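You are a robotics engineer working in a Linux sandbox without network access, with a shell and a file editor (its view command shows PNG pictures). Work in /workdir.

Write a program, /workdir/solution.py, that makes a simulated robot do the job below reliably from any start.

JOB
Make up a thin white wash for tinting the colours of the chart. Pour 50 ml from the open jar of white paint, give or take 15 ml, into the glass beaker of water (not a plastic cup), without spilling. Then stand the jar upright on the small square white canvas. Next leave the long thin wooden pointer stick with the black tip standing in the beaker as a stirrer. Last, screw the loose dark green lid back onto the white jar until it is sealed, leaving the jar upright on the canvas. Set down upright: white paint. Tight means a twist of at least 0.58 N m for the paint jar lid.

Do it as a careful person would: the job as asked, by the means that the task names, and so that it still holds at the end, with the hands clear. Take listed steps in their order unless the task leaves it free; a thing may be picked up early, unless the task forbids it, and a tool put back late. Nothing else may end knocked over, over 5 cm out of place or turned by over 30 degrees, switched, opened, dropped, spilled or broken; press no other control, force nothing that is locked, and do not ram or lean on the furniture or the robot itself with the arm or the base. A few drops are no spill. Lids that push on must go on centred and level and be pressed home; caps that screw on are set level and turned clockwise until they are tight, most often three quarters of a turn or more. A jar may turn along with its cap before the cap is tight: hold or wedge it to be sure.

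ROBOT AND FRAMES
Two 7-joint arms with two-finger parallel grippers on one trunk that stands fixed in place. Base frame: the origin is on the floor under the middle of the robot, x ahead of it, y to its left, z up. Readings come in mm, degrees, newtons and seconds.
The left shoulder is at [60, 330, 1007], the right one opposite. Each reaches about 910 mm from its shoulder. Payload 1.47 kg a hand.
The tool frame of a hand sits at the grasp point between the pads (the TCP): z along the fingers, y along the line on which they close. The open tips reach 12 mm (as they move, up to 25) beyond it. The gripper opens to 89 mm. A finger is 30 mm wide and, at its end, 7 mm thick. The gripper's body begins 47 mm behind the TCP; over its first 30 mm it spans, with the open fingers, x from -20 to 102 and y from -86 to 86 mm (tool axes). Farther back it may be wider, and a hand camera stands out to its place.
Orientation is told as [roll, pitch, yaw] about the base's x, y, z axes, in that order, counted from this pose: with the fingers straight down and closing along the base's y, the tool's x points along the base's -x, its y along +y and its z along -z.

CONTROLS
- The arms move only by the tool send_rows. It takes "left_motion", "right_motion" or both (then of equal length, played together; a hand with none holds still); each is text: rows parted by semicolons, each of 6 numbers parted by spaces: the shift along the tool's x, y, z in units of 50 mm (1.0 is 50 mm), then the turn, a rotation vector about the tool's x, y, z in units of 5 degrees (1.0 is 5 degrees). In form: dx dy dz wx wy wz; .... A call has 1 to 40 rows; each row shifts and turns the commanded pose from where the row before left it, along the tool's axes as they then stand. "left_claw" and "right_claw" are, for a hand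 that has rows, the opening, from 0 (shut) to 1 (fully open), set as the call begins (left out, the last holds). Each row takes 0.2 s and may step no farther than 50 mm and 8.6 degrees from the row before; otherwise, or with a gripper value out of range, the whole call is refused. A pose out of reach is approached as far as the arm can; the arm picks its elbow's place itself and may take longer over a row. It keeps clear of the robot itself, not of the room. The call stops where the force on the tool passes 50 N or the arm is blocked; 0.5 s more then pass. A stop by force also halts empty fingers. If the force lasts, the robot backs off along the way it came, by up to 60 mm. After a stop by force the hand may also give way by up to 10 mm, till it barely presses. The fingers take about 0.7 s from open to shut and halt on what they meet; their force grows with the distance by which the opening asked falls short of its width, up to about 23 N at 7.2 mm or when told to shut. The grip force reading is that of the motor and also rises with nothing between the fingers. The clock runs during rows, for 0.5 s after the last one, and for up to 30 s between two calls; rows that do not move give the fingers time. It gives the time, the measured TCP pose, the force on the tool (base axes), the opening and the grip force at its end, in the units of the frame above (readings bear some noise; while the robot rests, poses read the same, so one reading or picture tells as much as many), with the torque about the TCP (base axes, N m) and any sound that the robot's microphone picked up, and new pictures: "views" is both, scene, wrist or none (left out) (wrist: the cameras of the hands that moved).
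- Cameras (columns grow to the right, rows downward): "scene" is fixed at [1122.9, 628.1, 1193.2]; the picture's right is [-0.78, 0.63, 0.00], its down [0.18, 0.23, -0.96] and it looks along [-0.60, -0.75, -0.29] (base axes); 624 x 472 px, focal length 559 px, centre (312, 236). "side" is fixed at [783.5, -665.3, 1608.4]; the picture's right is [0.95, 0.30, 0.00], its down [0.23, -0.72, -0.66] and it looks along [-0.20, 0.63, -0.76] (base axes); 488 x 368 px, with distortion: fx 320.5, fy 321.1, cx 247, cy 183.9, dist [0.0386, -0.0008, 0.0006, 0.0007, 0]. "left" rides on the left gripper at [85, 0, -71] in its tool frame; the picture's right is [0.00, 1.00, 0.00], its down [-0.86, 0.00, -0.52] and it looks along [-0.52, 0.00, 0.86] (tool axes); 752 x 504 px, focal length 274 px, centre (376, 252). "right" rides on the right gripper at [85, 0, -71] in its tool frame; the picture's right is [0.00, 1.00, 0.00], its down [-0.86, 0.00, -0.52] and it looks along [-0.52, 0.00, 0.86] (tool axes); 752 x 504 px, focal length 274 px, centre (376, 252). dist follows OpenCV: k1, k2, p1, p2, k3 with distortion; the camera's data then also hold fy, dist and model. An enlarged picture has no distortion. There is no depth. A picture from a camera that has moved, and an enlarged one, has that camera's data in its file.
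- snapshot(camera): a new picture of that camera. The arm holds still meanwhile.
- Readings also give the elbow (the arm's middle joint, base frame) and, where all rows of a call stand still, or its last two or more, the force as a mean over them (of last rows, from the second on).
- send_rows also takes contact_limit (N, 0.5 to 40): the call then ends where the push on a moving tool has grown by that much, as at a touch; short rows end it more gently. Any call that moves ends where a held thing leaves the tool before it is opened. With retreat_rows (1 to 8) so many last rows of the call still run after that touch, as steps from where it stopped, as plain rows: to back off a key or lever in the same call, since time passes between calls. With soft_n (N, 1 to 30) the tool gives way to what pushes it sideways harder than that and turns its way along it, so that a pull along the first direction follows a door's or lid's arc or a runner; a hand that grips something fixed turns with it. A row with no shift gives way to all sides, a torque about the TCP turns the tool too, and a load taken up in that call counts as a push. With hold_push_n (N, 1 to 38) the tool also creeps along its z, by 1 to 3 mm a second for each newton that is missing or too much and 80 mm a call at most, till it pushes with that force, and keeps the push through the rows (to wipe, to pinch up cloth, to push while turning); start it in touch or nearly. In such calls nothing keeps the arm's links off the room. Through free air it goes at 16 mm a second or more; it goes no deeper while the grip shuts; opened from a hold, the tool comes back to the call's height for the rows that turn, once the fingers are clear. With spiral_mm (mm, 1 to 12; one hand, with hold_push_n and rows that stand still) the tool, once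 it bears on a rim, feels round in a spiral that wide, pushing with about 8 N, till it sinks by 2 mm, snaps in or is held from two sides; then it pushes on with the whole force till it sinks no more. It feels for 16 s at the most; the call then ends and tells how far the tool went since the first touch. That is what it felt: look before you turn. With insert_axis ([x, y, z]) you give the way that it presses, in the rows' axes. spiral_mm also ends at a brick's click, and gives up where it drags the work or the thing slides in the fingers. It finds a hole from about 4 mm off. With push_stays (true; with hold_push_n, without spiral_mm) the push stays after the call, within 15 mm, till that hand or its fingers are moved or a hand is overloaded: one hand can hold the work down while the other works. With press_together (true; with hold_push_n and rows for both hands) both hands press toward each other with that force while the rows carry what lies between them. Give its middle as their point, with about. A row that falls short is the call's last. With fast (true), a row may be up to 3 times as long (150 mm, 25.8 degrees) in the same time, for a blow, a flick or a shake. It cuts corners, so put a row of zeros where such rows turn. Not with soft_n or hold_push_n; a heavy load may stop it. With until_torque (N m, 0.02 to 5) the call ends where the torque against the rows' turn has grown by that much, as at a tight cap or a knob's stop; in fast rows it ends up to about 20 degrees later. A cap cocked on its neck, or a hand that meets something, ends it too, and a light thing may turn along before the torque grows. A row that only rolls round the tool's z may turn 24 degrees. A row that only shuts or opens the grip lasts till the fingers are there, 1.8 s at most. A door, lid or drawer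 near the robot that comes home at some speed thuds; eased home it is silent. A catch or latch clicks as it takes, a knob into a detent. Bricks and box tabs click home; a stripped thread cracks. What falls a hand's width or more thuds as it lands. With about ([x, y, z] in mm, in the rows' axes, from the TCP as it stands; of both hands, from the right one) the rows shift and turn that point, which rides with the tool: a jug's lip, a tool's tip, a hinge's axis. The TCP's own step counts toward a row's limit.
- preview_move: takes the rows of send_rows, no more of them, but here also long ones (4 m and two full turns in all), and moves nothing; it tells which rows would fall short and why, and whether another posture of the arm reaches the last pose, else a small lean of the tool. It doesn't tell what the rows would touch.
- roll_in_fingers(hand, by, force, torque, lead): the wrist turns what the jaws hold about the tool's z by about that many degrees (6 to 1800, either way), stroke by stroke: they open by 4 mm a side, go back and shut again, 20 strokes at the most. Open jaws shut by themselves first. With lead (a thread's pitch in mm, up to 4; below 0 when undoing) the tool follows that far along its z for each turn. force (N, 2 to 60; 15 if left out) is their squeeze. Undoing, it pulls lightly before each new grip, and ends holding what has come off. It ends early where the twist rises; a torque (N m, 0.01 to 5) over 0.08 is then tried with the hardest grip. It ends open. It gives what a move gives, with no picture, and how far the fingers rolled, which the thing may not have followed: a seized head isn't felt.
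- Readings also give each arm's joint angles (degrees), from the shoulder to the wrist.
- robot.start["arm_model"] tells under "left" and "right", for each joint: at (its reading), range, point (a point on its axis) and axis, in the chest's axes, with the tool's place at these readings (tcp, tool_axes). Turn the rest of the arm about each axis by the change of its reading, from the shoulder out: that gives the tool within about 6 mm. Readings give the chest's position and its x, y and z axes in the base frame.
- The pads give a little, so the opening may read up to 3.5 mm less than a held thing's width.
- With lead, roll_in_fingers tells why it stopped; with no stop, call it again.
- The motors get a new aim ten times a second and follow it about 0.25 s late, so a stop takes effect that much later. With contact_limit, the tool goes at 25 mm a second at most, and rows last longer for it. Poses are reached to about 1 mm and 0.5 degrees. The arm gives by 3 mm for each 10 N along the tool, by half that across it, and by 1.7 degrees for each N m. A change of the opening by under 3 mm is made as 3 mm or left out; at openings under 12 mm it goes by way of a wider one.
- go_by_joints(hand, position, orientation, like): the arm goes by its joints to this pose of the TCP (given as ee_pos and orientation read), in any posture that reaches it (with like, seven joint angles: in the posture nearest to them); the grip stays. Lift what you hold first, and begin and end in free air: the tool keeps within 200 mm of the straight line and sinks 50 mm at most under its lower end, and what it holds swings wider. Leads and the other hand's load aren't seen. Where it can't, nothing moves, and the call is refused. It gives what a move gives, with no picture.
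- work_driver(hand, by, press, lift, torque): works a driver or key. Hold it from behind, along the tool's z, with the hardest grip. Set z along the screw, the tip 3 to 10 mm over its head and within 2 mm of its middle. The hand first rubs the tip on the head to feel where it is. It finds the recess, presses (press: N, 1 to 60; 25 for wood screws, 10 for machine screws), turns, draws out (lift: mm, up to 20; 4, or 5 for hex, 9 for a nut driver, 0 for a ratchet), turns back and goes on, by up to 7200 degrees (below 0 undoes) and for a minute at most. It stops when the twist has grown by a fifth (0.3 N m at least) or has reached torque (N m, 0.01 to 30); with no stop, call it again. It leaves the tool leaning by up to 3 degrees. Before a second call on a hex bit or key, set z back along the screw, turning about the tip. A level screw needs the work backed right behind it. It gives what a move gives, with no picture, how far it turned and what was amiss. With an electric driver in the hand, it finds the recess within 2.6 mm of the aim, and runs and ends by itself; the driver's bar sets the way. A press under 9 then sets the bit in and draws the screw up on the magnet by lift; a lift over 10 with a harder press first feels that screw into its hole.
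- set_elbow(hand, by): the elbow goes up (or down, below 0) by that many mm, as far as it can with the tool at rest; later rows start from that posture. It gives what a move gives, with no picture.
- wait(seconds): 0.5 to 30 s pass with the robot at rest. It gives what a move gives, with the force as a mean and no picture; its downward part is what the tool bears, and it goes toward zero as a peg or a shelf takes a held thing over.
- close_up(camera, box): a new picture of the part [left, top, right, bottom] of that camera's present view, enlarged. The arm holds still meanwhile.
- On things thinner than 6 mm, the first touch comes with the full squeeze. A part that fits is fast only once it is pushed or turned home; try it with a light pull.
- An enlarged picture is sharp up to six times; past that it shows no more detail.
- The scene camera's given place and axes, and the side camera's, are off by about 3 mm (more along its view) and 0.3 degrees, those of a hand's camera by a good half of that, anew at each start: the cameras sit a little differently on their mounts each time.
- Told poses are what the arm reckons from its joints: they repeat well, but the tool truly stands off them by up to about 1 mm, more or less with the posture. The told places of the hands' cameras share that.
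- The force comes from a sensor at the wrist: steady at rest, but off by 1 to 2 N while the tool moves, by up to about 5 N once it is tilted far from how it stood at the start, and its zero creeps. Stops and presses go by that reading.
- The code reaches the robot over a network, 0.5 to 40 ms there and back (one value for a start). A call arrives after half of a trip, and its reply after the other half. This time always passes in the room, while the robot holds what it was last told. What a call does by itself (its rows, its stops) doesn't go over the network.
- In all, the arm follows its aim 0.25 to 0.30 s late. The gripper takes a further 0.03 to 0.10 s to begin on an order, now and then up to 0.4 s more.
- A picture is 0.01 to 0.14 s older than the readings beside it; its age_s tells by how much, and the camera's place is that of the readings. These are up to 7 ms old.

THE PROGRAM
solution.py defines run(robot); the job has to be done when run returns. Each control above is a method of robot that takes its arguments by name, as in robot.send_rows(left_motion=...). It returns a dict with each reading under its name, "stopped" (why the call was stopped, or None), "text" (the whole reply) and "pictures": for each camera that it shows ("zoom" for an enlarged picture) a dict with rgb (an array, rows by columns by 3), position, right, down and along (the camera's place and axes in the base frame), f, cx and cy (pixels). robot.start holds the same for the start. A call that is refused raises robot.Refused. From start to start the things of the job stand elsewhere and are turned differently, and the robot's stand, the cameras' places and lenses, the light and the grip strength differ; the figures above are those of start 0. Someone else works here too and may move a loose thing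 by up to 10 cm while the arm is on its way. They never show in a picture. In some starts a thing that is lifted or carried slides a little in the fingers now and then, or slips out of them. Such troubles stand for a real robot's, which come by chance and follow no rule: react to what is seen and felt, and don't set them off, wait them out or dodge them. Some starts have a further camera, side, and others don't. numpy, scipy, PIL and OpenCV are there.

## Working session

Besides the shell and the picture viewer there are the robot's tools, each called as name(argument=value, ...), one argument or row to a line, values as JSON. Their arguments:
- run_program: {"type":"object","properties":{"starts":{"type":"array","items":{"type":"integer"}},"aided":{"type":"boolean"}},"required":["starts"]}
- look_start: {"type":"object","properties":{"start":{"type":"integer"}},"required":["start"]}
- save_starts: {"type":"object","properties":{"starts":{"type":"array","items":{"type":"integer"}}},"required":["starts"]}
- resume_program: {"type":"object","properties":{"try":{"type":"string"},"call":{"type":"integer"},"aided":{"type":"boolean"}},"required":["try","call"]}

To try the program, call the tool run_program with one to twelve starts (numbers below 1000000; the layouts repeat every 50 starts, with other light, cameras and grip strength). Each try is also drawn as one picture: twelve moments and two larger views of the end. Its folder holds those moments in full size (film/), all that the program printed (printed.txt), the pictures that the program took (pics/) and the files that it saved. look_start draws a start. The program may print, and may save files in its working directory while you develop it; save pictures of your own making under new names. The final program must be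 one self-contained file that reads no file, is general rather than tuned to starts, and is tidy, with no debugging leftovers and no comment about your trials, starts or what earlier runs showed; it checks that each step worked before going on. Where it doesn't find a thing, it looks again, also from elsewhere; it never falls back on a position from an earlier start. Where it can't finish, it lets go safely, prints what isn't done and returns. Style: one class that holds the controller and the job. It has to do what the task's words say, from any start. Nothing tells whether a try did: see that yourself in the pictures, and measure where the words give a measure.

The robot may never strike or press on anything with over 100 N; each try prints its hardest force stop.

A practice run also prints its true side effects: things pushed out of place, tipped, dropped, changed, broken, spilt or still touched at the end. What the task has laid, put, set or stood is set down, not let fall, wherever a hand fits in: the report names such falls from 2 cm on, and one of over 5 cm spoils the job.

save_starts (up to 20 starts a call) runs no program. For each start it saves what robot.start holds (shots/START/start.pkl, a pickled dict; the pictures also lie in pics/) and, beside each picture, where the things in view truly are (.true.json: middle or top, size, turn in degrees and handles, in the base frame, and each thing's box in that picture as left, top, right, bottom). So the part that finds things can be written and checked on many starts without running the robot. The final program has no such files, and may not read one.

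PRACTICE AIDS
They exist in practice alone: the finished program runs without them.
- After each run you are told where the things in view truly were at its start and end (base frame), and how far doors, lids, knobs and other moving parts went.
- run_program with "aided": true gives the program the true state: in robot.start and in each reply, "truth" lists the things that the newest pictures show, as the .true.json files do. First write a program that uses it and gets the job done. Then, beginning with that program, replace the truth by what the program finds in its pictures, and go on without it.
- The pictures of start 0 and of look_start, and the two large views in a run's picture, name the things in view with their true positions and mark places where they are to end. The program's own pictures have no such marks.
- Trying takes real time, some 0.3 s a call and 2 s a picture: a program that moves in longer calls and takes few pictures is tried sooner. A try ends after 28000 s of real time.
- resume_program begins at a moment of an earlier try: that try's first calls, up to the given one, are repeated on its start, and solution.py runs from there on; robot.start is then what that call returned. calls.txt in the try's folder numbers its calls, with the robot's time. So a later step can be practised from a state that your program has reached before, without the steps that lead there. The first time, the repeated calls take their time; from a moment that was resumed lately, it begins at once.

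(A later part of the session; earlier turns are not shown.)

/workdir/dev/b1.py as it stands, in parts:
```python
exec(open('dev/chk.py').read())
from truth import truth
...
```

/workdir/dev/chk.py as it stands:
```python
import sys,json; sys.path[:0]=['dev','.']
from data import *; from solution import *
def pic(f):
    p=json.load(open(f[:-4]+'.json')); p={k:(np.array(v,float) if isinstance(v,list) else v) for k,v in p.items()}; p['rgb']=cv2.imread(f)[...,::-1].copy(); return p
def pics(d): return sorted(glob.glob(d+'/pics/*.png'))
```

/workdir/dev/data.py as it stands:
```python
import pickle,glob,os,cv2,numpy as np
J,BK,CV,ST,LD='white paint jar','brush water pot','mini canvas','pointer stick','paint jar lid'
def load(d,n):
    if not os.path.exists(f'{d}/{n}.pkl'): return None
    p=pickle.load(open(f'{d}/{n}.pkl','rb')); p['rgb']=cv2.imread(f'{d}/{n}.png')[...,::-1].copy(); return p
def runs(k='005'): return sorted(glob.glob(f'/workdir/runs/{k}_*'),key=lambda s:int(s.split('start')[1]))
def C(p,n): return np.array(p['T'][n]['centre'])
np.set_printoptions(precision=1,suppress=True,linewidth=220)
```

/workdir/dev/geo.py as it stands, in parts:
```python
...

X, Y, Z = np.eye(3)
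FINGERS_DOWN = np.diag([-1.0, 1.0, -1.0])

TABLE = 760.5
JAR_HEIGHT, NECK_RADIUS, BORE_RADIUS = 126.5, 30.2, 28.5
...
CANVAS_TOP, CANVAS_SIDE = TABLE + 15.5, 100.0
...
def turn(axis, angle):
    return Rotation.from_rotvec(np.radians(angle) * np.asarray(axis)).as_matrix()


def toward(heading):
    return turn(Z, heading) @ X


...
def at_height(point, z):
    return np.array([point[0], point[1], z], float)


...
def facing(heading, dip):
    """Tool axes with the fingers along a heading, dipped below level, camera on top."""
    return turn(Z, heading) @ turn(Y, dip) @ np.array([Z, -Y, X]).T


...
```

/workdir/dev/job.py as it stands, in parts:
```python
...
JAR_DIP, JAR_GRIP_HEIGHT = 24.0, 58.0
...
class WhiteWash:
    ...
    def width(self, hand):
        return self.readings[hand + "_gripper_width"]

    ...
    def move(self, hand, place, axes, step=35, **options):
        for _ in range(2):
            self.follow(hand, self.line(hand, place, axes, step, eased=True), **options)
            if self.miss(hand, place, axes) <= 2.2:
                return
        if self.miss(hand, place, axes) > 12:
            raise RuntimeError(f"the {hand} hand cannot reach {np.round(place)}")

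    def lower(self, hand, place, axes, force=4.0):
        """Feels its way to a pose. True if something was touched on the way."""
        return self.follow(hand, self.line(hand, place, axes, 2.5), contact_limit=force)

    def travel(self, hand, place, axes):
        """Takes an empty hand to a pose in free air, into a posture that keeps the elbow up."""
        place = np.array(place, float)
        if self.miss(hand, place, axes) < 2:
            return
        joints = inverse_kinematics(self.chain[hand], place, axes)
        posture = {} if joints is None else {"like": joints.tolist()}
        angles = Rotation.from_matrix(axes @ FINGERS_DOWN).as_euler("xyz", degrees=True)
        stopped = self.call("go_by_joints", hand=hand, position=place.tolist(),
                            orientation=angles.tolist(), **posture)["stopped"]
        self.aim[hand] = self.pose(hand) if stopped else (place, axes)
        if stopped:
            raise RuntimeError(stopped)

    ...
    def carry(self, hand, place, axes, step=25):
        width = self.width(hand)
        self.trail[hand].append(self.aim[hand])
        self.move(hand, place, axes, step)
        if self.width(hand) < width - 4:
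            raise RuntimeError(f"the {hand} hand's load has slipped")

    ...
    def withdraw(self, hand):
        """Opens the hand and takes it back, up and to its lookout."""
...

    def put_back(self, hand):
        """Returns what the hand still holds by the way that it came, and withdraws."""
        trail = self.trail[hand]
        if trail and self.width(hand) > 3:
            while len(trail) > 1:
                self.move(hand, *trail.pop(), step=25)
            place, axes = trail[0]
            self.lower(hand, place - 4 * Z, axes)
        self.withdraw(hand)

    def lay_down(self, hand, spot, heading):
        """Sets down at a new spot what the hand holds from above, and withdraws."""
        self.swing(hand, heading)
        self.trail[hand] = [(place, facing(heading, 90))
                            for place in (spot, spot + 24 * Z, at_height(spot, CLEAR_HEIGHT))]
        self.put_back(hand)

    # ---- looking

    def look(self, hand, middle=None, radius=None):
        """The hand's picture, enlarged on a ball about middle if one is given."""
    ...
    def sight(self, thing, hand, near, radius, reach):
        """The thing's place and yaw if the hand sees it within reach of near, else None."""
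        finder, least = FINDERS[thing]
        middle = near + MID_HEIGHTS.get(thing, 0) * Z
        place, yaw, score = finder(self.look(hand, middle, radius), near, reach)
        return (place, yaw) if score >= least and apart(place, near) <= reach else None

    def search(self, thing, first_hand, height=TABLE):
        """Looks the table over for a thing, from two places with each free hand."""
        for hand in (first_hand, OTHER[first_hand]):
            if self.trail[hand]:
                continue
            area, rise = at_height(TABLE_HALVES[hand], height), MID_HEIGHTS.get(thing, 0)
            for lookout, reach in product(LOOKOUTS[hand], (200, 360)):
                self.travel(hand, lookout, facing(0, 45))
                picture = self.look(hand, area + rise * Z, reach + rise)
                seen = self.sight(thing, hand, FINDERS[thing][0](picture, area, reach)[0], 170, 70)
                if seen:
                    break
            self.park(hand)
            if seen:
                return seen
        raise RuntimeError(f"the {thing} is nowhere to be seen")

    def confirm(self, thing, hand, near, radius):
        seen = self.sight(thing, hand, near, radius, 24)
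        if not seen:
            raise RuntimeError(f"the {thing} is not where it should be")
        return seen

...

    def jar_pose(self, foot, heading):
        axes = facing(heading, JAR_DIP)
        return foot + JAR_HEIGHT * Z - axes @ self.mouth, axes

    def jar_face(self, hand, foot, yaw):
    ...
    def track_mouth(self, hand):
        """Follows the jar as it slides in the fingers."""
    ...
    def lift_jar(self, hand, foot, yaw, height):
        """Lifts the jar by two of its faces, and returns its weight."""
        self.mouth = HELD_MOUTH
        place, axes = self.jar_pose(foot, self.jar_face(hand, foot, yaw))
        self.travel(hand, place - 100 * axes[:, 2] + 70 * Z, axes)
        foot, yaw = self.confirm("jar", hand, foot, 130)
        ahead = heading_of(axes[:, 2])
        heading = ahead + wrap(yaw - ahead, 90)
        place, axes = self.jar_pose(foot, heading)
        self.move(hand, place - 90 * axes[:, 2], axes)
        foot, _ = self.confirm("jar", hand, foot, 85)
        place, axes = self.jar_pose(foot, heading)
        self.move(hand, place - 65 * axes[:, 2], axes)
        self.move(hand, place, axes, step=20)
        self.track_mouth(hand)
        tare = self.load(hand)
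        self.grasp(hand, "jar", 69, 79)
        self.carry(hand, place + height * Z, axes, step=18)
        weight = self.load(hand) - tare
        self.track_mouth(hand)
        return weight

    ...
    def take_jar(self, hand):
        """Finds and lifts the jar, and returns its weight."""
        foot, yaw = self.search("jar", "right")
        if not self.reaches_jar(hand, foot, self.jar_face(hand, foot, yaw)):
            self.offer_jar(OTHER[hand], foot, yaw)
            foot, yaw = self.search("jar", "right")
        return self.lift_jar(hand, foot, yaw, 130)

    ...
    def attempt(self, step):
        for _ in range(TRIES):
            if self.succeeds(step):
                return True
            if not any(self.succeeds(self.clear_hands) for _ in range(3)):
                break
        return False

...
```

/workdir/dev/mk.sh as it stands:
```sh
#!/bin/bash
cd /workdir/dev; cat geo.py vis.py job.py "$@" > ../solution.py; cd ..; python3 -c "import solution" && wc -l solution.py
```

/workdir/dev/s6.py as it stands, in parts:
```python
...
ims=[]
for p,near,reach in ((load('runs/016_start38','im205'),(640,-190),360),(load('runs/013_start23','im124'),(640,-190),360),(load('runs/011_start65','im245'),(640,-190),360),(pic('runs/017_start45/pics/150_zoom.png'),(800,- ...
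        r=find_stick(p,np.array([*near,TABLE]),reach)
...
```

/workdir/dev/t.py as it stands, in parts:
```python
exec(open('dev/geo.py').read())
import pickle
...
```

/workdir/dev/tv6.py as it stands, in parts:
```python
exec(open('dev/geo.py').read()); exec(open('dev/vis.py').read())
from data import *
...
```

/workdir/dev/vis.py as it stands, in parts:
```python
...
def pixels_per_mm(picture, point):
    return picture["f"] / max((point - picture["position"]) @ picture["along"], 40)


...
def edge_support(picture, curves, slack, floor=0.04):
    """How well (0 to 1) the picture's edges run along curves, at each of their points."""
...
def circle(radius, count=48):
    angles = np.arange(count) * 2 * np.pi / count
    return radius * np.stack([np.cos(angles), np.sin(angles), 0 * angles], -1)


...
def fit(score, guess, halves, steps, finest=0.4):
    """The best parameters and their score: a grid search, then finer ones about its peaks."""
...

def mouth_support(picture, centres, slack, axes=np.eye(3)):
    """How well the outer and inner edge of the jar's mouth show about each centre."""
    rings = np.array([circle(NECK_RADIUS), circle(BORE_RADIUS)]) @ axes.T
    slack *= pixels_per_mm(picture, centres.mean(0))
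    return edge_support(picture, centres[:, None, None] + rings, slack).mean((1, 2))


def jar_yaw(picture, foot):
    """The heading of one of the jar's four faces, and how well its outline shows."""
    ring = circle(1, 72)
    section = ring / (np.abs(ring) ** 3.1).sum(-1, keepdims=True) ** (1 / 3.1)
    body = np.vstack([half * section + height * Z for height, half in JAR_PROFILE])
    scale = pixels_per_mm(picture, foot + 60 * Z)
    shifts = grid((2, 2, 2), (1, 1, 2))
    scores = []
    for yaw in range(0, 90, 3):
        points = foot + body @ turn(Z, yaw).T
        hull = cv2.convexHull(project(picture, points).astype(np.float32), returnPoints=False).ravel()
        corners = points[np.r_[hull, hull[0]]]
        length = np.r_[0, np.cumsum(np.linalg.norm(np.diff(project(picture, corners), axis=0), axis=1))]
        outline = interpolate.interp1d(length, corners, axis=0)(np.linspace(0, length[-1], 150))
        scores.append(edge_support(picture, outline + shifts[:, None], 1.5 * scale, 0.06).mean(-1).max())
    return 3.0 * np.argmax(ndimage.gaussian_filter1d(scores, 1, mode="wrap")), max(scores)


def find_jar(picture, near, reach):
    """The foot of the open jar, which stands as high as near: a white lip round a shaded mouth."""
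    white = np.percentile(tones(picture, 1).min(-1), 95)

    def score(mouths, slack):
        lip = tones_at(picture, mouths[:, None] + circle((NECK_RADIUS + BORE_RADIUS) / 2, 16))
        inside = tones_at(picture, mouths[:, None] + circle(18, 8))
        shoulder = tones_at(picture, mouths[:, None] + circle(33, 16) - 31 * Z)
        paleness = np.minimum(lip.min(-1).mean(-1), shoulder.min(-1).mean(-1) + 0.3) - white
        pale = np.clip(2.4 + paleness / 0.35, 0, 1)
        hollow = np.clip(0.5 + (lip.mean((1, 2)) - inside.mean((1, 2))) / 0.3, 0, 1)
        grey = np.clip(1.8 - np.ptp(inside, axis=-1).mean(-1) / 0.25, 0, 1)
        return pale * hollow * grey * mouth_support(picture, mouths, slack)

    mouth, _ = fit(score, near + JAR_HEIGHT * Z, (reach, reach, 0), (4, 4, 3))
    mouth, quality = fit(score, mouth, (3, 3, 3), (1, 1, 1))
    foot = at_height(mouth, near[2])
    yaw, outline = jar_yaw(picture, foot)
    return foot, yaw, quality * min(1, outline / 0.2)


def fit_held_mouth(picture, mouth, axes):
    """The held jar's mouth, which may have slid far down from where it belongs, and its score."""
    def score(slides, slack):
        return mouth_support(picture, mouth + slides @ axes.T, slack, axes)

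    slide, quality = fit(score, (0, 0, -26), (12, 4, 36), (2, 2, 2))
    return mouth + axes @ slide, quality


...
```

View /workdir/v/a.png

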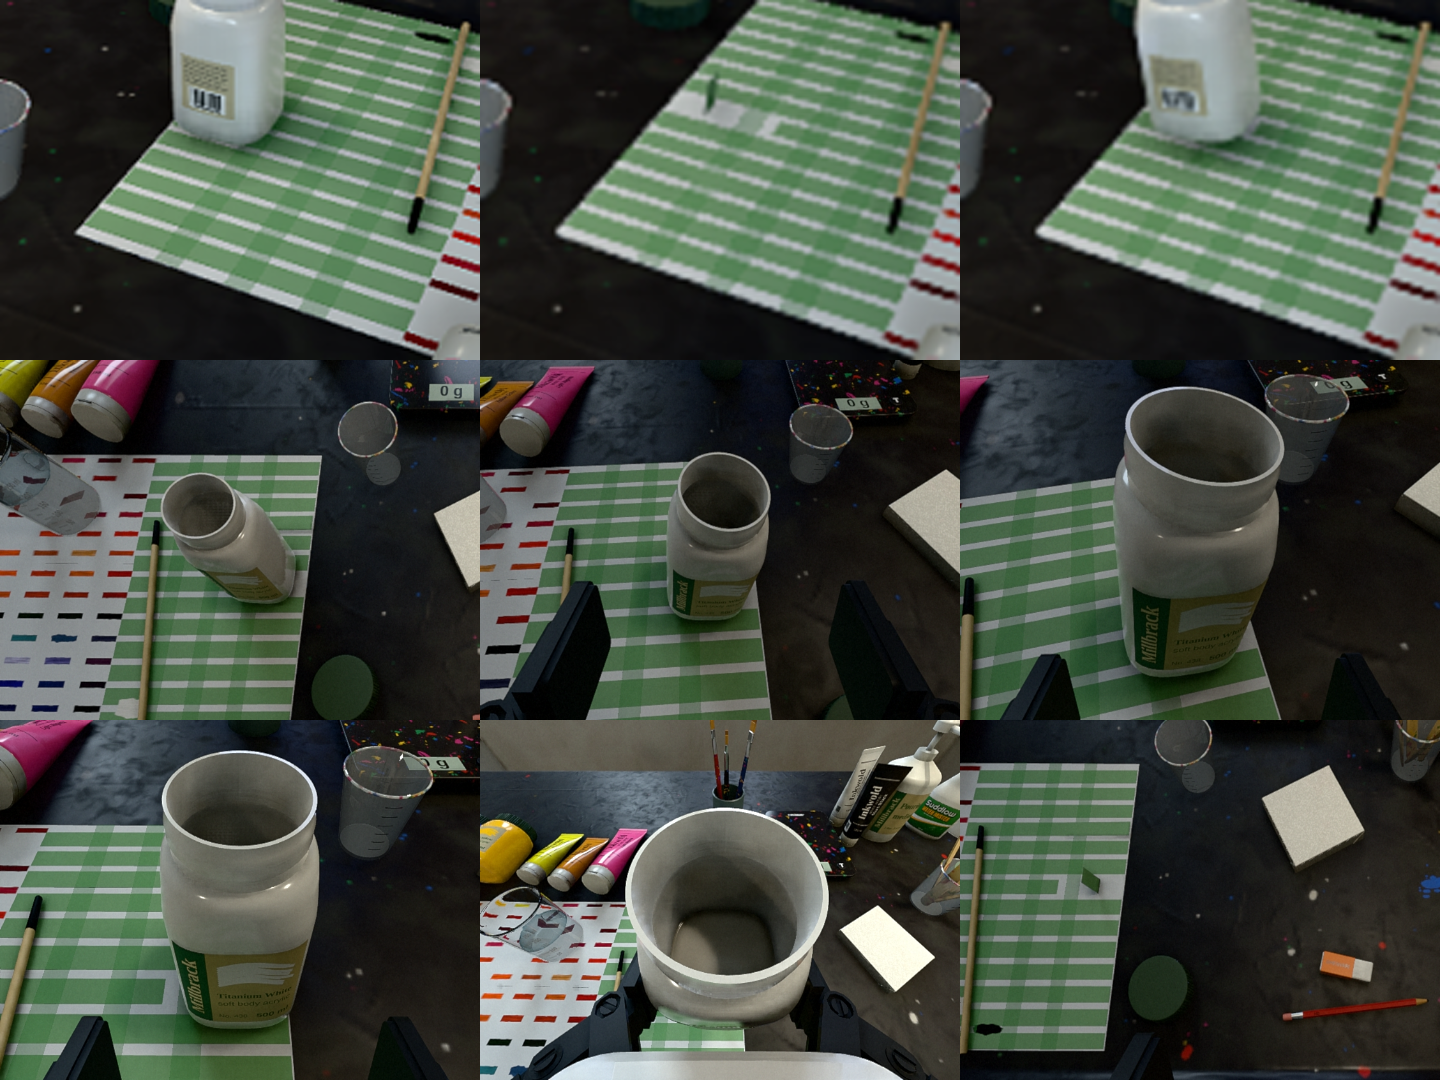

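```bash
cd /workdir; cat > dev/j1.py <<'E'
exec(open('dev/chk.py').read())
import time
def lean_support(picture, poses, slack):
    rings = np.array([circle(NECK_RADIUS), circle(BORE_RADIUS)])
    slack *= pixels_per_mm(picture, poses[:, :3].mean(0))
    drop = np.einsum("rpk,nk->nrp", rings[..., :2], np.radians(poses[:, 3:]))
    return edge_support(picture, poses[:, None, None, :3] + rings - drop[..., None] * Z, slack).mean((1, 2))
d='runs/029_start224/pics/'
near=np.array([670,-45,TABLE])
for n in '009 012 014 032 034 037 137 139 142 146 148 170 173 192 195 228 248 250'.split():
    P=pic(d+n+'_zoom.png')
    f,y,q=find_jar(P,near,24)
    t=time.time()
    m,s=fit(partial(lean_support,P),[*(f+JAR_HEIGHT*Z),0,0],(10,10,8,8,8),(2,2,2,4,4),0.5)
    print(n,np.round(P['position']),f,y,round(q,2),'outline %.2f'%jar_yaw(P,f)[1],'| lean',m-[0,0,TABLE+JAR_HEIGHT,0,0],round(s,2),'%.1fs'%(time.time()-t))
E
python3 dev/j1.py
```

```text
009 [ 460. -329. 1190.] [668.5 -51.  760.5] 87.0 0.75 outline 0.30 | lean [671.5 -46.5  -1.5   0.   -1. ] 0.74 0.3s
012 [ 538.  -45. 1036.] [668.5 -52.8 760.5] 87.0 0.86 outline 0.40 | lean [668.5 -52.8   3.    0.    0. ] 0.86 0.4s
014 [548. -46. 962.] [668.8 -53.  760.5] 84.0 0.81 outline 0.40 | lean [668.8 -53.    2.5   0.    0. ] 0.81 0.4s
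032 [ 460. -329. 1190.] [669.2 -52.  760.5] 0.0 0.74 outline 0.34 | lean [668.2 -53.5   4.5   0.    0. ] 0.74 0.3s
034 [ 540.  -53. 1036.] [669.5 -54.2 760.5] 0.0 0.86 outline 0.42 | lean [669.5 -54.2   2.5   0.    0. ] 0.86 0.4s
037 [549. -55. 962.] [669.5 -54.2 760.5] 87.0 0.81 outline 0.40 | lean [669.5 -54.2   2.5   0.    0. ] 0.81 0.4s
137 [ 459. -329. 1190.] [673.  -49.5 760.5] 3.0 0.34 outline 0.14 | lean [670.5 -51.5   5.    0.   -8. ] 0.8 0.3s
139 [ 459. -329. 1190.] [676.  -45.5 760.5] 3.0 0.38 outline 0.15 | lean [671.5 -50.    3.5   0.   -8. ] 0.79 0.3s
142 [ 550. -149. 1190.] [671.8 -50.  760.5] 87.0 0.53 outline 0.19 | lean [671.8 -50.5   2.5  -2.   -8. ] 0.81 0.3s
146 [ 542.  -42. 1036.] [674.2 -51.  760.5] 78.0 0.47 outline 0.17 | lean [671.8 -51.5   3.   -1.   -8. ] 0.87 0.4s
148 [556. -25. 961.] [689.5 -49.5 760.5] 12.0 0.16 outline 0.09 | lean [678.  -53.5  -0.5  -3.   -8. ] 0.6 0.5s
170 [ 541.  -43. 1035.] [672.8 -51.2 760.5] 78.0 0.45 outline 0.17 | lean [673.2 -52.2   2.   -2.   -8. ] 0.84 0.3s
173 [554. -26. 961.] [689.2 -49.8 760.5] 9.0 0.17 outline 0.09 | lean [677.8 -51.8   0.5  -2.   -8. ] 0.62 0.5s
192 [ 540.  -44. 1035.] [675.  -51.  760.5] 78.0 0.5 outline 0.18 | lean [671.5 -51.5   3.5  -1.   -8. ] 0.86 0.4s
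195 [556. -26. 962.] [689.5 -49.2 760.5] 12.0 0.15 outline 0.08 | lean [678.  -51.8   0.5  -2.   -7. ] 0.61 0.5s
228 [ 588. -155. 1035.] [670.5 -51.2 760.5] 3.0 0.33 outline 0.14 | lean [670.  -51.2   4.    0.   -8. ] 0.79 0.3s
248 [ 540.  -43. 1035.] [674.2 -51.2 760.5] 78.0 0.5 outline 0.17 | lean [671.8 -51.8   3.   -1.   -8. ] 0.85 0.4s
250 [556. -26. 961.] [689.5 -49.2 760.5] 12.0 0.16 outline 0.09 | lean [678.  -51.8   0.5  -2.   -7. ] 0.61 0.5s
```

```bash
cd /workdir; cp dev/job.py dev/job_v6.py; cp dev/vis.py dev/vis_v6.py; cp dev/geo.py dev/geo_v6.py; python3 - <<'E'
def sub(f,pairs):
    s=open(f).read()
    for a,b in pairs:
        assert s.count(a)==1,(f,a,s.count(a))
        s=s.replace(a,b)
    open(f,'w').write(s)
sub('dev/geo.py',[('X, Y, Z = np.eye(3)\n','X, Y, Z = UPRIGHT = np.eye(3)\n'),
('''def toward(heading):
''','''def leaning(angles):
    """The axes of an upright thing tipped by two angles about x and y, or by each such pair."""
    return Rotation.from_euler("xy", angles, degrees=True).as_matrix()


def toward(heading):
''')])
sub('dev/vis.py',[('axes=np.eye(3)):','axes=UPRIGHT):'),
('circle(BORE_RADIUS)]) @ axes.T\n','circle(BORE_RADIUS)]) @ axes[..., None, :, :].swapaxes(-1, -2)\n'),
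('def jar_yaw(picture, foot):','def jar_yaw(picture, foot, lean):'),
('foot + body @ turn(Z, yaw).T','foot + body @ (lean @ turn(Z, yaw)).T'),
('''    """The foot of the open jar, which stands as high as near: a white lip round a shaded mouth."""
''','''    """The foot of the open jar, which stands as high as near, and its yaw and lean.

    It shows as a white lip round a shaded mouth.
    """
'''),
('    def score(mouths, slack):\n        lip','    def score(mouths, slack, lean=UPRIGHT):\n        lip'),
('''mouth_support(picture, mouths, slack)

    mouth, _ = fit(score, near + JAR_HEIGHT * Z, (reach, reach, 0), (4, 4, 3))
    mouth, quality = fit(score, mouth, (3, 3, 3), (1, 1, 1))
    foot = at_height(mouth, near[2])
    yaw, outline = jar_yaw(picture, foot)
    return foot, yaw, quality * min(1, outline / 0.2)
''','''mouth_support(picture, mouths, slack, lean)

    def leaning_score(poses, slack):
        return score(poses[:, :3], slack, leaning(poses[:, 3:]))

    def refined(rough, lean):
        mouth, quality = fit(partial(score, lean=lean), rough, (3, 3, 3), (1, 1, 1))
        foot = at_height(mouth - JAR_HEIGHT * lean[:, 2], near[2])
        yaw, outline = jar_yaw(picture, foot, lean)
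        return foot, (yaw, lean), quality * min(1, outline / 0.2)

    level, _ = fit(score, near + JAR_HEIGHT * Z, (reach, reach, 0), (4, 4, 3))
    found = [refined(level, UPRIGHT)]
    if found[0][2] < 0.62:  # it may stand with one edge on something
        tipped, _ = fit(leaning_score, (*level, 0, 0), (20, 20, 3, 10, 10), (4, 4, 3, 5, 5), finest=0.5)
        found.append(refined(tipped[:3], leaning(tipped[3:])))
    return max(found, key=lambda jar: jar[2])
''')])
sub('dev/job.py',[('''    def put_back(self, hand):
        """Returns what the hand still holds by the way that it came, and withdraws."""
        trail = self.trail[hand]
        if trail and self.width(hand) > 3:
            while len(trail) > 1:
                self.move(hand, *trail.pop(), step=25)
            place, axes = trail[0]
            self.lower(hand, place - 4 * Z, axes)
''','''    def retrace(self, hand):
        """Goes back with what the hand holds till it is over the pose, returned, where it took it."""
        trail = self.trail[hand]
        while len(trail) > 1:
            self.move(hand, *trail.pop(), step=25)
        return trail[0]

    def put_back(self, hand):
        """Returns what the hand still holds by the way that it came, and withdraws."""
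        if self.trail[hand] and self.width(hand) > 3:
            place, axes = self.retrace(hand)
            self.lower(hand, place - 4 * Z, axes)
'''),
('''place and yaw if the hand''','''place and turn if the hand'''),
('''        place, yaw, score = finder(self.look(hand, middle, radius), near, reach)
        return (place, yaw) if''','''        place, turned, score = finder(self.look(hand, middle, radius), near, reach)
        return (place, turned) if'''),
('''    def jar_pose(self, foot, heading):
        axes = facing(heading, JAR_DIP)
        return foot + JAR_HEIGHT * Z - axes @ self.mouth, axes
''','''    def jar_pose(self, foot, heading, lean=UPRIGHT):
        axes = lean @ facing(heading, JAR_DIP)
        return foot + JAR_HEIGHT * lean[:, 2] - axes @ self.mouth, axes
'''),
('''        foot, yaw = self.confirm("jar", hand, foot, 130)
''','''        foot, (yaw, _) = self.confirm("jar", hand, foot, 130)
'''),
('''        foot, _ = self.confirm("jar", hand, foot, 85)
        place, axes = self.jar_pose(foot, heading)
''','''        foot, (_, lean) = self.confirm("jar", hand, foot, 85)
        place, axes = self.jar_pose(foot, heading, lean)
'''),
('self.carry(hand, place + height * Z, axes, step=18)','self.carry(hand, place + height * Z, lean.T @ axes, step=18)'),
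('''        foot, yaw = self.search("jar", "right")
        if not''','''        foot, (yaw, _) = self.search("jar", "right")
        if not'''),
('''            foot, yaw = self.search("jar", "right")
        return self.lift_jar(hand, foot, yaw, 130)
''','''            foot, (yaw, _) = self.search("jar", "right")
        return self.lift_jar(hand, foot, yaw, 130)

    def set_jar_down(self, hand):
        """Stands the jar where it came from, or beside that if something is in the way there."""
        place, _ = self.retrace(hand)
        above, axes = self.aim[hand]
        for aside in (0 * X, -80 * X, 80 * Y):
            self.move(hand, above + aside, axes, step=25)
            self.lower(hand, place + aside - 4 * Z, axes)
            self.track_mouth(hand)
            if (self.aim[hand][0] + axes @ self.mouth)[2] < TABLE + JAR_HEIGHT + 9:
                self.withdraw(hand)
                return
            self.move(hand, above + aside, axes, step=25)
        raise RuntimeError("there is no bare spot to set the jar down")
'''),
('''            self.put_back(hand)
            hand = "right"
''','''            if self.trail[hand]:
                self.set_jar_down(hand)
            hand = "right"
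''')])
E
grep -n '"jar"' dev/job.py; bash dev/mk.sh; cat > dev/j2.py <<'E'
exec(open('dev/chk.py').read())
import time
d='runs/029_start224/pics/'
near=np.array([670,-45,TABLE])
for n in '009 012 014 032 034 037 136 137 138_right 139 141 142 146 148 170 173 192 195 228 248 250'.split():
    P=pic(d+n+('.png' if '_' in n else '_zoom.png'))
    t=time.time(); f,(y,L),q=find_jar(P,near,24)
    print(n,np.round(P['position']),f,y,np.degrees(L[:2,2]),round(q,2),'middle',f+63*L[:,2],'%.1fs'%(time.time()-t))
E
python3 dev/j2.py
```

```text
11:FINDERS = {"jar": (find_jar, 0.45), "beaker": (find_beaker, 0.33),  # finder, least score
14:MID_HEIGHTS = {"jar": 75, "beaker": 50}
275:        foot, (yaw, _) = self.confirm("jar", hand, foot, 130)
280:        foot, (_, lean) = self.confirm("jar", hand, foot, 85)
286:        self.grasp(hand, "jar", 69, 79)
307:        foot, (yaw, _) = self.search("jar", "right")
310:            foot, (yaw, _) = self.search("jar", "right")
463:        self.jar, self.jar_heading = self.confirm("jar", "right", foot, 130)[0], heading
659:        self.grasp("left", "jar", 45, 86)
694:            self.jar, _ = self.search("jar", "right", CANVAS_TOP)
1223 solution.py
009 [ 460. -329. 1190.] [668.5 -51.  760.5] 87.0 [0. 0.] 0.75 middle [668.5 -51.  823.5] 0.2s
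012 [ 538.  -45. 1036.] [668.5 -52.8 760.5] 87.0 [0. 0.] 0.86 middle [668.5 -52.8 823.5] 0.2s
014 [548. -46. 962.] [668.8 -53.  760.5] 84.0 [0. 0.] 0.81 middle [668.8 -53.  823.5] 0.3s
032 [ 460. -329. 1190.] [669.2 -52.  760.5] 0.0 [0. 0.] 0.74 middle [669.2 -52.  823.5] 0.2s
034 [ 540.  -53. 1036.] [669.5 -54.2 760.5] 0.0 [0. 0.] 0.86 middle [669.5 -54.2 823.5] 0.2s
037 [549. -55. 962.] [669.5 -54.2 760.5] 87.0 [0. 0.] 0.81 middle [669.5 -54.2 823.5] 0.2s
136 [ 459. -329. 1190.] [672.  -30.6 760.5] 0.0 [ 1.2 -6.9] 0.78 middle [673.4 -38.1 823. ] 0.5s
137 [ 459. -329. 1190.] [670.5 -32.3 760.5] 0.0 [ 0.  -8.7] 0.81 middle [670.5 -41.8 822.8] 0.5s
138_right [ 459. -329. 1190.] [671.1 -29.9 760.5] 3.0 [ 1.9 -6.9] 0.75 middle [673.2 -37.4 823. ] 0.4s
139 [ 459. -329. 1190.] [673.9 -28.1 760.5] 0.0 [-0.6 -9.3] 0.8 middle [673.2 -38.4 822.7] 0.5s
141 [ 550. -149. 1190.] [671.  -50.5 760.5] 81.0 [0. 0.] 0.63 middle [671.  -50.5 823.5] 0.2s
142 [ 550. -149. 1190.] [679.1 -33.  760.5] 6.0 [-3.1 -7.5] 0.64 middle [675.7 -41.2 822.9] 0.5s
146 [ 542.  -42. 1036.] [674.  -35.  760.5] 3.0 [-1.2 -7.5] 0.85 middle [672.6 -43.2 822.9] 0.5s
148 [556. -25. 961.] [674.  -33.9 760.5] 0.0 [-1.2 -8.1] 0.78 middle [672.6 -42.8 822.9] 0.7s
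170 [ 541.  -43. 1035.] [674.2 -34.1 760.5] 3.0 [-1.2 -8.1] 0.85 middle [672.9 -43.  822.9] 0.5s
173 [554. -26. 961.] [673.7 -34.1 760.5] 0.0 [-1.2 -8.1] 0.76 middle [672.4 -43.  822.9] 0.7s
192 [ 540.  -44. 1035.] [674.2 -35.  760.5] 3.0 [-1.2 -7.5] 0.85 middle [672.9 -43.2 822.9] 0.6s
195 [556. -26. 962.] [674.  -33.6 760.5] 0.0 [-1.2 -8.1] 0.78 middle [672.6 -42.5 822.9] 0.7s
228 [ 588. -155. 1035.] [669.8 -33.6 760.5] 0.0 [ 0.  -8.1] 0.77 middle [669.8 -42.5 822.9] 0.5s
248 [ 540.  -43. 1035.] [675.6 -33.6 760.5] 3.0 [-1.9 -8.1] 0.83 middle [673.6 -42.5 822.8] 0.6s
250 [556. -26. 961.] [673.5 -33.6 760.5] 0.0 [-1.2 -8.1] 0.78 middle [672.1 -42.5 822.9] 0.8s
```

```bash
cd /workdir; nproc; cat > dev/j3.py <<'E'
exec(open('dev/chk.py').read())
import final_v6 as old
from multiprocessing import Pool
cv2.setNumThreads(1)
def one(f):
    P=pic(f)
    if P['position'][2]<940 or 'dist' in P or P['along'][2]>-0.3: return None
    h,w=P['rgb'].shape[:2]
    ray=P['along']+P['right']*(w/2-P['cx'])/P['f']+P['down']*(h/2-P['cy'])/P['f']
    if ray[2]>-0.2: return None
    near=at_height(P['position']+ray*(TABLE+75-P['position'][2])/ray[2],TABLE)
    if f.endswith(('left.png','right.png')) and P['position'][2]<1180: return None
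    a=old.find_jar(P,near,110); b=find_jar(P,near,110)
    return f,a[0],a[2],b[0],b[2],np.degrees(b[1][1][:2,2])
fs=[f for d in runs('029')[:7]+runs('028')[:3] for f in pics(d) if 'scene' not in f and 'side' not in f and '224' not in d]
with Pool(4) as p: R=[r for r in p.map(one,fs,8) if r]
print(len(R),'old>=.45',sum(r[2]>=.45 for r in R),'new',sum(r[4]>=.45 for r in R))
for r in R:
    if r[4]>0.3 and r[4]!=r[2]: print(r[0][5:],r[1],round(r[2],2),r[3],round(r[4],2),r[5])
E
OMP_NUM_THREADS=1 timeout 570 python3 dev/j3.py
```

```text
2
352 old>=.45 99 new 103
dir/runs/029_start222/pics/156_zoom.png [901.7 392.3 760.5] 0.05 [896.9 376.5 760.5] 0.33 [ 8.5 12.4]
dir/runs/029_start223/pics/006_zoom.png [709.8 232.8 760.5] 0.24 [725.1 236.2 760.5] 0.31 [-5.  -1.9]
dir/runs/029_start223/pics/007_zoom.png [705.1 232.1 760.5] 0.22 [720.1 240.1 760.5] 0.31 [-6.2 -3.7]
dir/runs/029_start223/pics/103_zoom.png [ 649.  -153.8  760.5] 0.58 [ 653.  -150.7  760.5] 0.71 [-2.5 -1.9]
dir/runs/029_start223/pics/104_zoom.png [713.1 233.  760.5] 0.3 [734.7 230.5 760.5] 0.52 [-9.3  1.2]
dir/runs/029_start223/pics/105_zoom.png [708.6 233.5 760.5] 0.2 [714.9 247.1 760.5] 0.32 [-4.3 -6.9]
dir/runs/029_start223/pics/114_zoom.png [704.8 232.3 760.5] 0.21 [719.7 243.1 760.5] 0.3 [-5.6 -5. ]
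dir/runs/029_start225/pics/000_right.png [ 612.2 -103.7  760.5] 0.33 [ 631.8 -100.7  760.5] 0.7 [1.9 1.2]
dir/runs/029_start225/pics/128_zoom.png [ 673.3 -356.5  760.5] 0.55 [ 684.8 -357.4  760.5] 0.74 [-6.2  0.6]
dir/runs/029_start227/pics/177_zoom.png [ 702.  -315.6  760.5] 0.3 [ 725.4 -326.   760.5] 0.85 [-4.4  1.9]
dir/runs/029_start228/pics/173_zoom.png [731.1 207.4 760.5] 0.2 [743.5 201.9 760.5] 0.3 [-5.6  2.5]
dir/runs/028_start203/pics/000_right.png [601.9 -53.8 760.5] 0.27 [626.3 -58.3 760.5] 0.62 [-0.6  3.7]
dir/runs/028_start203/pics/007_zoom.png [661.2 346.1 760.5] 0.09 [687.8 367.  760.5] 0.35 [-11.   -8.7]
dir/runs/028_start203/pics/096_zoom.png [ 586.3 -221.2  760.5] 0.25 [ 576.  -250.4  760.5] 0.31 [3.1 7.5]
dir/runs/028_start203/pics/105_zoom.png [ 577.2 -251.9  760.5] 0.61 [ 586.3 -247.6  760.5] 0.77 [-4.4 -2.5]
dir/runs/028_start203/pics/106_zoom.png [662.9 347.4 760.5] 0.08 [684.8 355.8 760.5] 0.39 [-8.7 -3.1]
dir/runs/028_start203/pics/107_zoom.png [662.1 346.4 760.5] 0.08 [686.8 364.8 760.5] 0.41 [-11.1  -8.1]
dir/runs/028_start203/pics/115_zoom.png [661.5 347.1 760.5] 0.08 [689.8 366.  760.5] 0.43 [-11.7  -8.1]
dir/runs/028_start203/pics/159_zoom.png [ 575.8 -256.7  760.5] 0.5 [ 586.1 -273.7  760.5] 0.59 [-4.3  7.5]
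```

```bash
cd /workdir; python3 - <<'E'
s=open('dev/vis.py').read()
a=s[s.index('    found = [refined(level, UPRIGHT)]'):s.index('def fit_held_mouth')]
s=s.replace(a,'''    upright, clear = refined(level, UPRIGHT), 0.64
    if upright[2] >= clear:
        return upright
    pose, _ = fit(leaning_score, (*level, 0, 0), (20, 20, 3, 10, 10), (4, 4, 3, 5, 5), finest=0.5)
    tipped = refined(pose[:3], leaning(pose[3:]))  # as with one edge on something
    return tipped if tipped[2] >= clear + 0.04 else upright


''')
open('dev/vis.py','w').write(s)
E
bash dev/mk.sh; sed -i "s/runs('029')\[:7\]+runs('028')\[:3\]/runs('029')[7:]+runs('028')[3:]/; s/Pool(4)/Pool(2)/" dev/j3.py; OMP_NUM_THREADS=1 timeout 570 python3 dev/j3.py; cat dev/p6.py
```

```text
1224 solution.py
555 old>=.45 151 new 157
dir/runs/029_start232/pics/175_zoom.png [ 724.7 -299.5  760.5] 0.27 [ 733.7 -299.7  760.5] 0.8 [0. 0.]
dir/runs/029_start232/pics/181_zoom.png [ 729.8 -298.   760.5] 0.33 [ 743.2 -309.2  760.5] 0.84 [-3.1  1.9]
dir/runs/028_start209/pics/173_zoom.png [ 711.  -313.9  760.5] 0.28 [ 728.7 -320.2  760.5] 0.84 [-1.9 -0. ]
dir/runs/028_start209/pics/175_zoom.png [ 711.2 -318.6  760.5] 0.26 [ 725.5 -319.   760.5] 0.89 [-2.5 -0.6]
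dir/runs/028_start216/pics/175_zoom.png [ 722.3 -302.4  760.5] 0.27 [ 735.3 -300.5  760.5] 0.9 [-2.5 -0.6]
dir/runs/028_start217/pics/172_zoom.png [ 733.8 -295.1  760.5] 0.28 [ 752.1 -296.   760.5] 0.73 [-3.7  0.6]
dir/runs/028_start220/pics/101_zoom.png [ 691.7 -254.   760.5] 0.57 [ 694.5 -253.7  760.5] 0.78 [-3.7 -0.6]

def plan(w):
    def rep(tag):
        r=w.robot.snapshot(camera='left'); p,R=w.pose('left')
        for x in r['truth']:
            if x['name']=='pointer stick': print(tag,round(w.readings['t'],1),np.round(R.T@(np.array(x['centre'])-p),1) if 'centre' in x else x,x.get('yaw'),x.get('tilt'),w.width('left'))
    def pose(tip, lean):
        axes = facing(heading, lean)
        return tip - axes @ HELD_TIP, axes
    beaker=np.array([793,263,TABLE]); heading=heading_of(beaker-w.shoulder['left'])
    rep('grasp')
    p,R=w.aim['left']; w.carry('left',at_height(p,950),R); rep('lift')
    w.swing('left',heading); rep('swing')
    w.carry("left", *pose(beaker - 180 * toward(heading + 40) + 135 * Z, 20)); rep('erect')
    w.carry("left", *pose(beaker + 130 * Z, 20)); rep('over')
    try: w.lower("left", *pose(beaker - 12 * toward(heading) + 50 * Z, 23))
    finally: rep('in')
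```

```bash
cd /workdir; python3 - <<'E'
s=open('dev/vis.py').read()
a='''    pose, _ = fit(leaning_score, (*level, 0, 0), (20, 20, 3, 10, 10), (4, 4, 3, 5, 5), finest=0.5)
    tipped = refined(pose[:3], leaning(pose[3:]))  # as with one edge on something
'''
assert a in s
s=s.replace(a,'''    guess = *level[:2], near[2] + JAR_HEIGHT + 3, 0, 0  # it may stand with one edge on something
    pose, _ = fit(leaning_score, guess, (20, 20, 0, 10, 10), (4, 4, 1, 5, 5), finest=0.5)
    tipped = refined(pose[:3], leaning(pose[3:]))
''')
open('dev/vis.py','w').write(s)
E
bash dev/mk.sh; python3 dev/j2.py | tail -15
cat > dev/p8.py <<'E'

def plan(w):
    w.poured=50.0; w.canvas_home=np.array([748.0,-329,CANVAS_TOP])
    print(w.attempt(w.stand_jar), w.jar)
E
bash dev/mk.sh dbg.py p8.py
```

```text
1225 solution.py
136 [ 459. -329. 1190.] [670.4 -30.6 760.5] 0.0 [ 1.9 -6.9] 0.77 middle [672.4 -38.1 823. ] 0.6s
137 [ 459. -329. 1190.] [672.  -28.9 760.5] 0.0 [ 0.  -9.3] 0.81 middle [672.  -39.2 822.7] 0.6s
138_right [ 459. -329. 1190.] [669.5 -31.7 760.5] 3.0 [ 2.5 -6.2] 0.74 middle [672.2 -38.6 823.1] 0.5s
139 [ 459. -329. 1190.] [672.6 -31.3 760.5] 0.0 [-0.6 -8.7] 0.8 middle [671.9 -40.8 822.8] 0.7s
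141 [ 550. -149. 1190.] [671.  -50.5 760.5] 81.0 [0. 0.] 0.63 middle [671.  -50.5 823.5] 0.6s
142 [ 550. -149. 1190.] [671.8 -50.  760.5] 87.0 [0. 0.] 0.53 middle [671.8 -50.  823.5] 0.8s
146 [ 542.  -42. 1036.] [675.9 -35.  760.5] 3.0 [-1.9 -7.5] 0.84 middle [673.8 -43.2 822.9] 0.8s
148 [556. -25. 961.] [672.1 -33.6 760.5] 0.0 [-0.6 -8.1] 0.83 middle [671.4 -42.5 822.9] 1.2s
170 [ 541.  -43. 1035.] [676.3 -34.1 760.5] 3.0 [-1.9 -8.1] 0.83 middle [674.3 -43.  822.8] 0.8s
173 [554. -26. 961.] [671.6 -33.9 760.5] 3.0 [-0.6 -8.1] 0.81 middle [670.9 -42.8 822.9] 1.1s
192 [ 540.  -44. 1035.] [672.4 -33.6 760.5] 3.0 [-0.6 -8.1] 0.85 middle [671.7 -42.5 822.9] 0.9s
195 [556. -26. 962.] [671.9 -33.6 760.5] 3.0 [-0.6 -8.1] 0.82 middle [671.2 -42.5 822.9] 1.2s
228 [ 588. -155. 1035.] [671.6 -30.4 760.5] 0.0 [-0.6 -9.3] 0.75 middle [670.9 -40.7 822.7] 0.9s
248 [ 540.  -43. 1035.] [673.7 -33.6 760.5] 3.0 [-1.2 -8.1] 0.84 middle [672.4 -42.5 822.9] 0.8s
250 [556. -26. 961.] [671.9 -33.6 760.5] 0.0 [-0.6 -8.1] 0.82 middle [671.2 -42.5 822.9] 1.2s
1299 solution.py
```

resume_program(
  try="029_start224",
  call=115,
)

```text
start 224: the program ran to its end; ended at 172 s after 31 calls; force stops 0; side effects: none; picture: runs/030_start224/film.png
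truly, at the start (base frame, mm): white paint jar middle [670.0, -50.0, 824.0], turned -90.0 degrees; brush water pot middle [755.0, 229.0, 809.0], turned -54.0 degrees; mini canvas middle [748.0, -329.0, 768.0], turned 117.0 degrees; pointer stick middle [606.0, 94.0, 765.0], turned 8.0 degrees; paint jar lid middle [540.0, -150.0, 771.0], turned -90.0 degrees; masking tape strip middle [486.0, 25.0, 761.0], turned -90.0 degrees; masking tape strip middle [511.0, 25.0, 761.0], turned -90.0 degrees; pencil middle [520.0, -380.0, 764.0], turned -84.0 degrees; taped chart of green mixes middle [584.0, 191.0, 761.0], turned -90.0 degrees; masking tape strip middle [536.0, 25.0, 761.0], turned -90.0 degrees
truly, at the end (base frame, mm): white paint jar middle [718.0, -307.0, 839.0], turned -128.0 degrees; brush water pot middle [755.0, 229.0, 809.0], turned -54.0 degrees; mini canvas middle [718.0, -310.0, 768.0], turned 117.0 degrees; pointer stick middle [606.0, 94.0, 765.0], turned 8.0 degrees; pencil middle [520.0, -380.0, 764.0], turned -84.0 degrees; eraser middle [565.0, -370.0, 766.0], turned -102.0 degrees; taped chart of green mixes middle [584.0, 191.0, 761.0], turned -90.0 degrees; paint jar lid middle [540.0, -150.0, 771.0], turned -90.0 degrees; masking tape strip middle [486.0, 25.0, 761.0], turned -90.0 degrees; masking tape strip middle [511.0, 25.0, 761.0], turned -90.0 degrees; masking tape strip middle [536.0, 25.0, 761.0], turned -90.0 degrees; masking tape strip middle [561.0, 25.0, 761.0], turned -90.0 degrees; long tape strip middle [654.0, 80.0, 761.0], turned -90.0 degrees; masking tape strip middle [586.0, 25.0, 761.0], turned -90.0 degrees; masking tape strip middle [612.0, 25.0, 761.0], turned -90.0 degrees; masking tape strip middle [637.0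, 25.0, 761.0], turned -90.0 degrees
truly, parts that move: ochre tube lid turns from 0 (shut) to 150 (open) degrees: -0 at the start, -0 to -0 on the way, -0 at the end; lemon tube lid turns from 0 (shut) to 150 (open) degrees: -0 at the start, -0 to -0 on the way, -0 at the end; magenta tube lid turns from 0 (shut) to 150 (open) degrees: 0 at the start, 0 to 0 on the way, 0 at the end; paint scale tare button slides from 0 (shut) to 2 (open) mm: -0 at the start, -0 to -0 on the way, -0 at the end
True [ 717.25 -305.5   776.  ]
```

```bash
cd /workdir; grep -E "SEE|grasp|TROUBLE" runs/030_start224/log.txt | cut -c1-190 | head -20; cat > dev/p8.py <<'E'

def plan(w):
    print(w.attempt(w.pour_paint), w.attempt(w.stand_jar), w.jar, w.poured)
E
bash dev/mk.sh dbg.py p8.py
```

```text
1 132.1   SEE fit_canvas ('#1', [721.0, -304.0], 12) -> ([719.5, -307.8, 776.0], 27.0, 0.74) 0.1s
1 132.1   SEE find_canvas ('#1', [640.0, -190.0, 776.0], 200) -> ([719.5, -307.8, 776.0], 27.0, 0.74) 0.2s
2 132.1   SEE fit_canvas ('#2', [722.5, -301.8], 12) -> ([719.5, -307.8, 776.0], 27.0, 0.74) 0.1s
2 132.1   SEE find_canvas ('#2', [719.5, -307.8, 776.0], 70) -> ([719.5, -307.8, 776.0], 27.0, 0.74) 0.2s
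3 132.1   SEE find_jar ('#3', [640.0, -190.0, 760.5], 200) -> ([672.9, -32.2, 760.5], (0.0, 'h180/d-84'), 0.75) 1.1s
4 132.1   SEE find_jar ('#4', [672.9, -32.2, 760.5], 70) -> ([671.4, -31.2, 760.5], (0.0, 'h180/d-81'), 0.8) 0.7s
6 136.9   SEE find_jar ('#6', [671.4, -31.2, 760.5], 24) -> ([672.2, -33.6, 760.5], (3.0, 'h-180/d-82'), 0.86) 0.7s
8 139.3   SEE find_jar ('#8', [672.2, -33.6, 760.5], 24) -> ([672.1, -33.7, 760.5], (3.0, 'h-180/d-82'), 0.73) 1.0s
11 143.4   SEE fit_held_mouth ('#11', [65.8, 0.0, -20.6], 'h0/d24') -> ([71.0, -0.3, -22.6], 0.72) 0.2s
13 146.5 grasp<lift_jar<take_jar R [663.6, -42.3, 817.7] h3/d23 j [39, 52, 0, 110, 38, -53, -3] F [0.0, -0.1, 0.1] [0.02, 0.0, 0.05] w 73.1
16 150.2   SEE fit_held_mouth ('#16', [65.8, 0.0, -20.6], 'h0/d24') -> ([70.4, -1.0, -22.6], 0.69) 0.1s
19 156.6   SEE fit_held_mouth ('#19', [65.8, 0.0, -20.6], 'h0/d24') -> ([70.6, -0.3, -22.7], 0.71) 0.2s
20 156.6   SEE fit_canvas ('#20', [719.5, -307.8], 12) -> ([715.8, -311.5, 776.0], 27.0, 0.65) 0.1s
20 156.6   SEE find_canvas ('#20', [719.5, -307.8, 776.0], 24) -> ([715.8, -311.5, 776.0], 27.0, 0.65) 0.2s
22 159.0   SEE canvas_support ('#22', [715.8, -311.5, 776.0], 27.0) -> 0.61 0.1s
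29 171.8   SEE find_jar ('#29', [719.5, -307.8, 776.0], 24) -> ([717.3, -305.5, 776.0], (51.0, 'h180/d-90'), 0.9) 0.4s
1298 solution.py
```

resume_program(
  try="029_start224",
  call=23,
)

```text
start 224: the program ran to its end; ended at 191 s after 130 calls; force stops 0; side effects: none; picture: runs/031_start224/film.png
truly, at the start (base frame, mm): white paint jar middle [670.0, -50.0, 824.0], turned -90.0 degrees; brush water pot middle [755.0, 229.0, 809.0], turned -54.0 degrees; mini canvas middle [748.0, -329.0, 768.0], turned 117.0 degrees; pointer stick middle [606.0, 94.0, 765.0], turned 8.0 degrees; paint jar lid middle [540.0, -150.0, 771.0], turned -90.0 degrees; masking tape strip middle [486.0, 25.0, 761.0], turned -90.0 degrees; masking tape strip middle [511.0, 25.0, 761.0], turned -90.0 degrees; pencil middle [520.0, -380.0, 764.0], turned -84.0 degrees; taped chart of green mixes middle [584.0, 191.0, 761.0], turned -90.0 degrees; masking tape strip middle [536.0, 25.0, 761.0], turned -90.0 degrees
truly, at the end (base frame, mm): white paint jar middle [719.0, -307.0, 839.0], turned -125.0 degrees; brush water pot middle [755.0, 229.0, 809.0], turned -54.0 degrees; mini canvas middle [716.0, -309.0, 768.0], turned 117.0 degrees; pointer stick middle [606.0, 94.0, 765.0], turned 8.0 degrees; pencil middle [520.0, -380.0, 764.0], turned -84.0 degrees; eraser middle [565.0, -370.0, 766.0], turned -102.0 degrees; taped chart of green mixes middle [584.0, 191.0, 761.0], turned -90.0 degrees; paint jar lid middle [540.0, -150.0, 771.0], turned -90.0 degrees; masking tape strip middle [486.0, 25.0, 761.0], turned -90.0 degrees; masking tape strip middle [511.0, 25.0, 761.0], turned -90.0 degrees; masking tape strip middle [536.0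, 25.0, 761.0], turned -90.0 degrees; masking tape strip middle [561.0, 25.0, 761.0], turned -90.0 degrees; long tape strip middle [654.0, 80.0, 761.0], turned -90.0 degrees; masking tape strip middle [586.0, 25.0, 761.0], turned -90.0 degrees; masking tape strip middle [612.0, 25.0, 761.0], turned -90.0 degrees; masking tape strip middle [637.0, 25.0, 761.0], turned -90.0 degrees
truly, parts that move: ochre tube lid turns from 0 (shut) to 150 (open) degrees: -0 at the start, -0 to -0 on the way, -0 at the end; lemon tube lid turns from 0 (shut) to 150 (open) degrees: -0 at the start, -0 to -0 on the way, -0 at the end; magenta tube lid turns from 0 (shut) to 150 (open) degrees: 0 at the start, 0 to 0 on the way, 0 at the end; paint scale tare button slides from 0 (shut) to 2 (open) mm: -0 at the start, -0 to -0 on the way, -0 at the end
True True [ 718.25 -305.75  776.  ] 51.69999060443265
```

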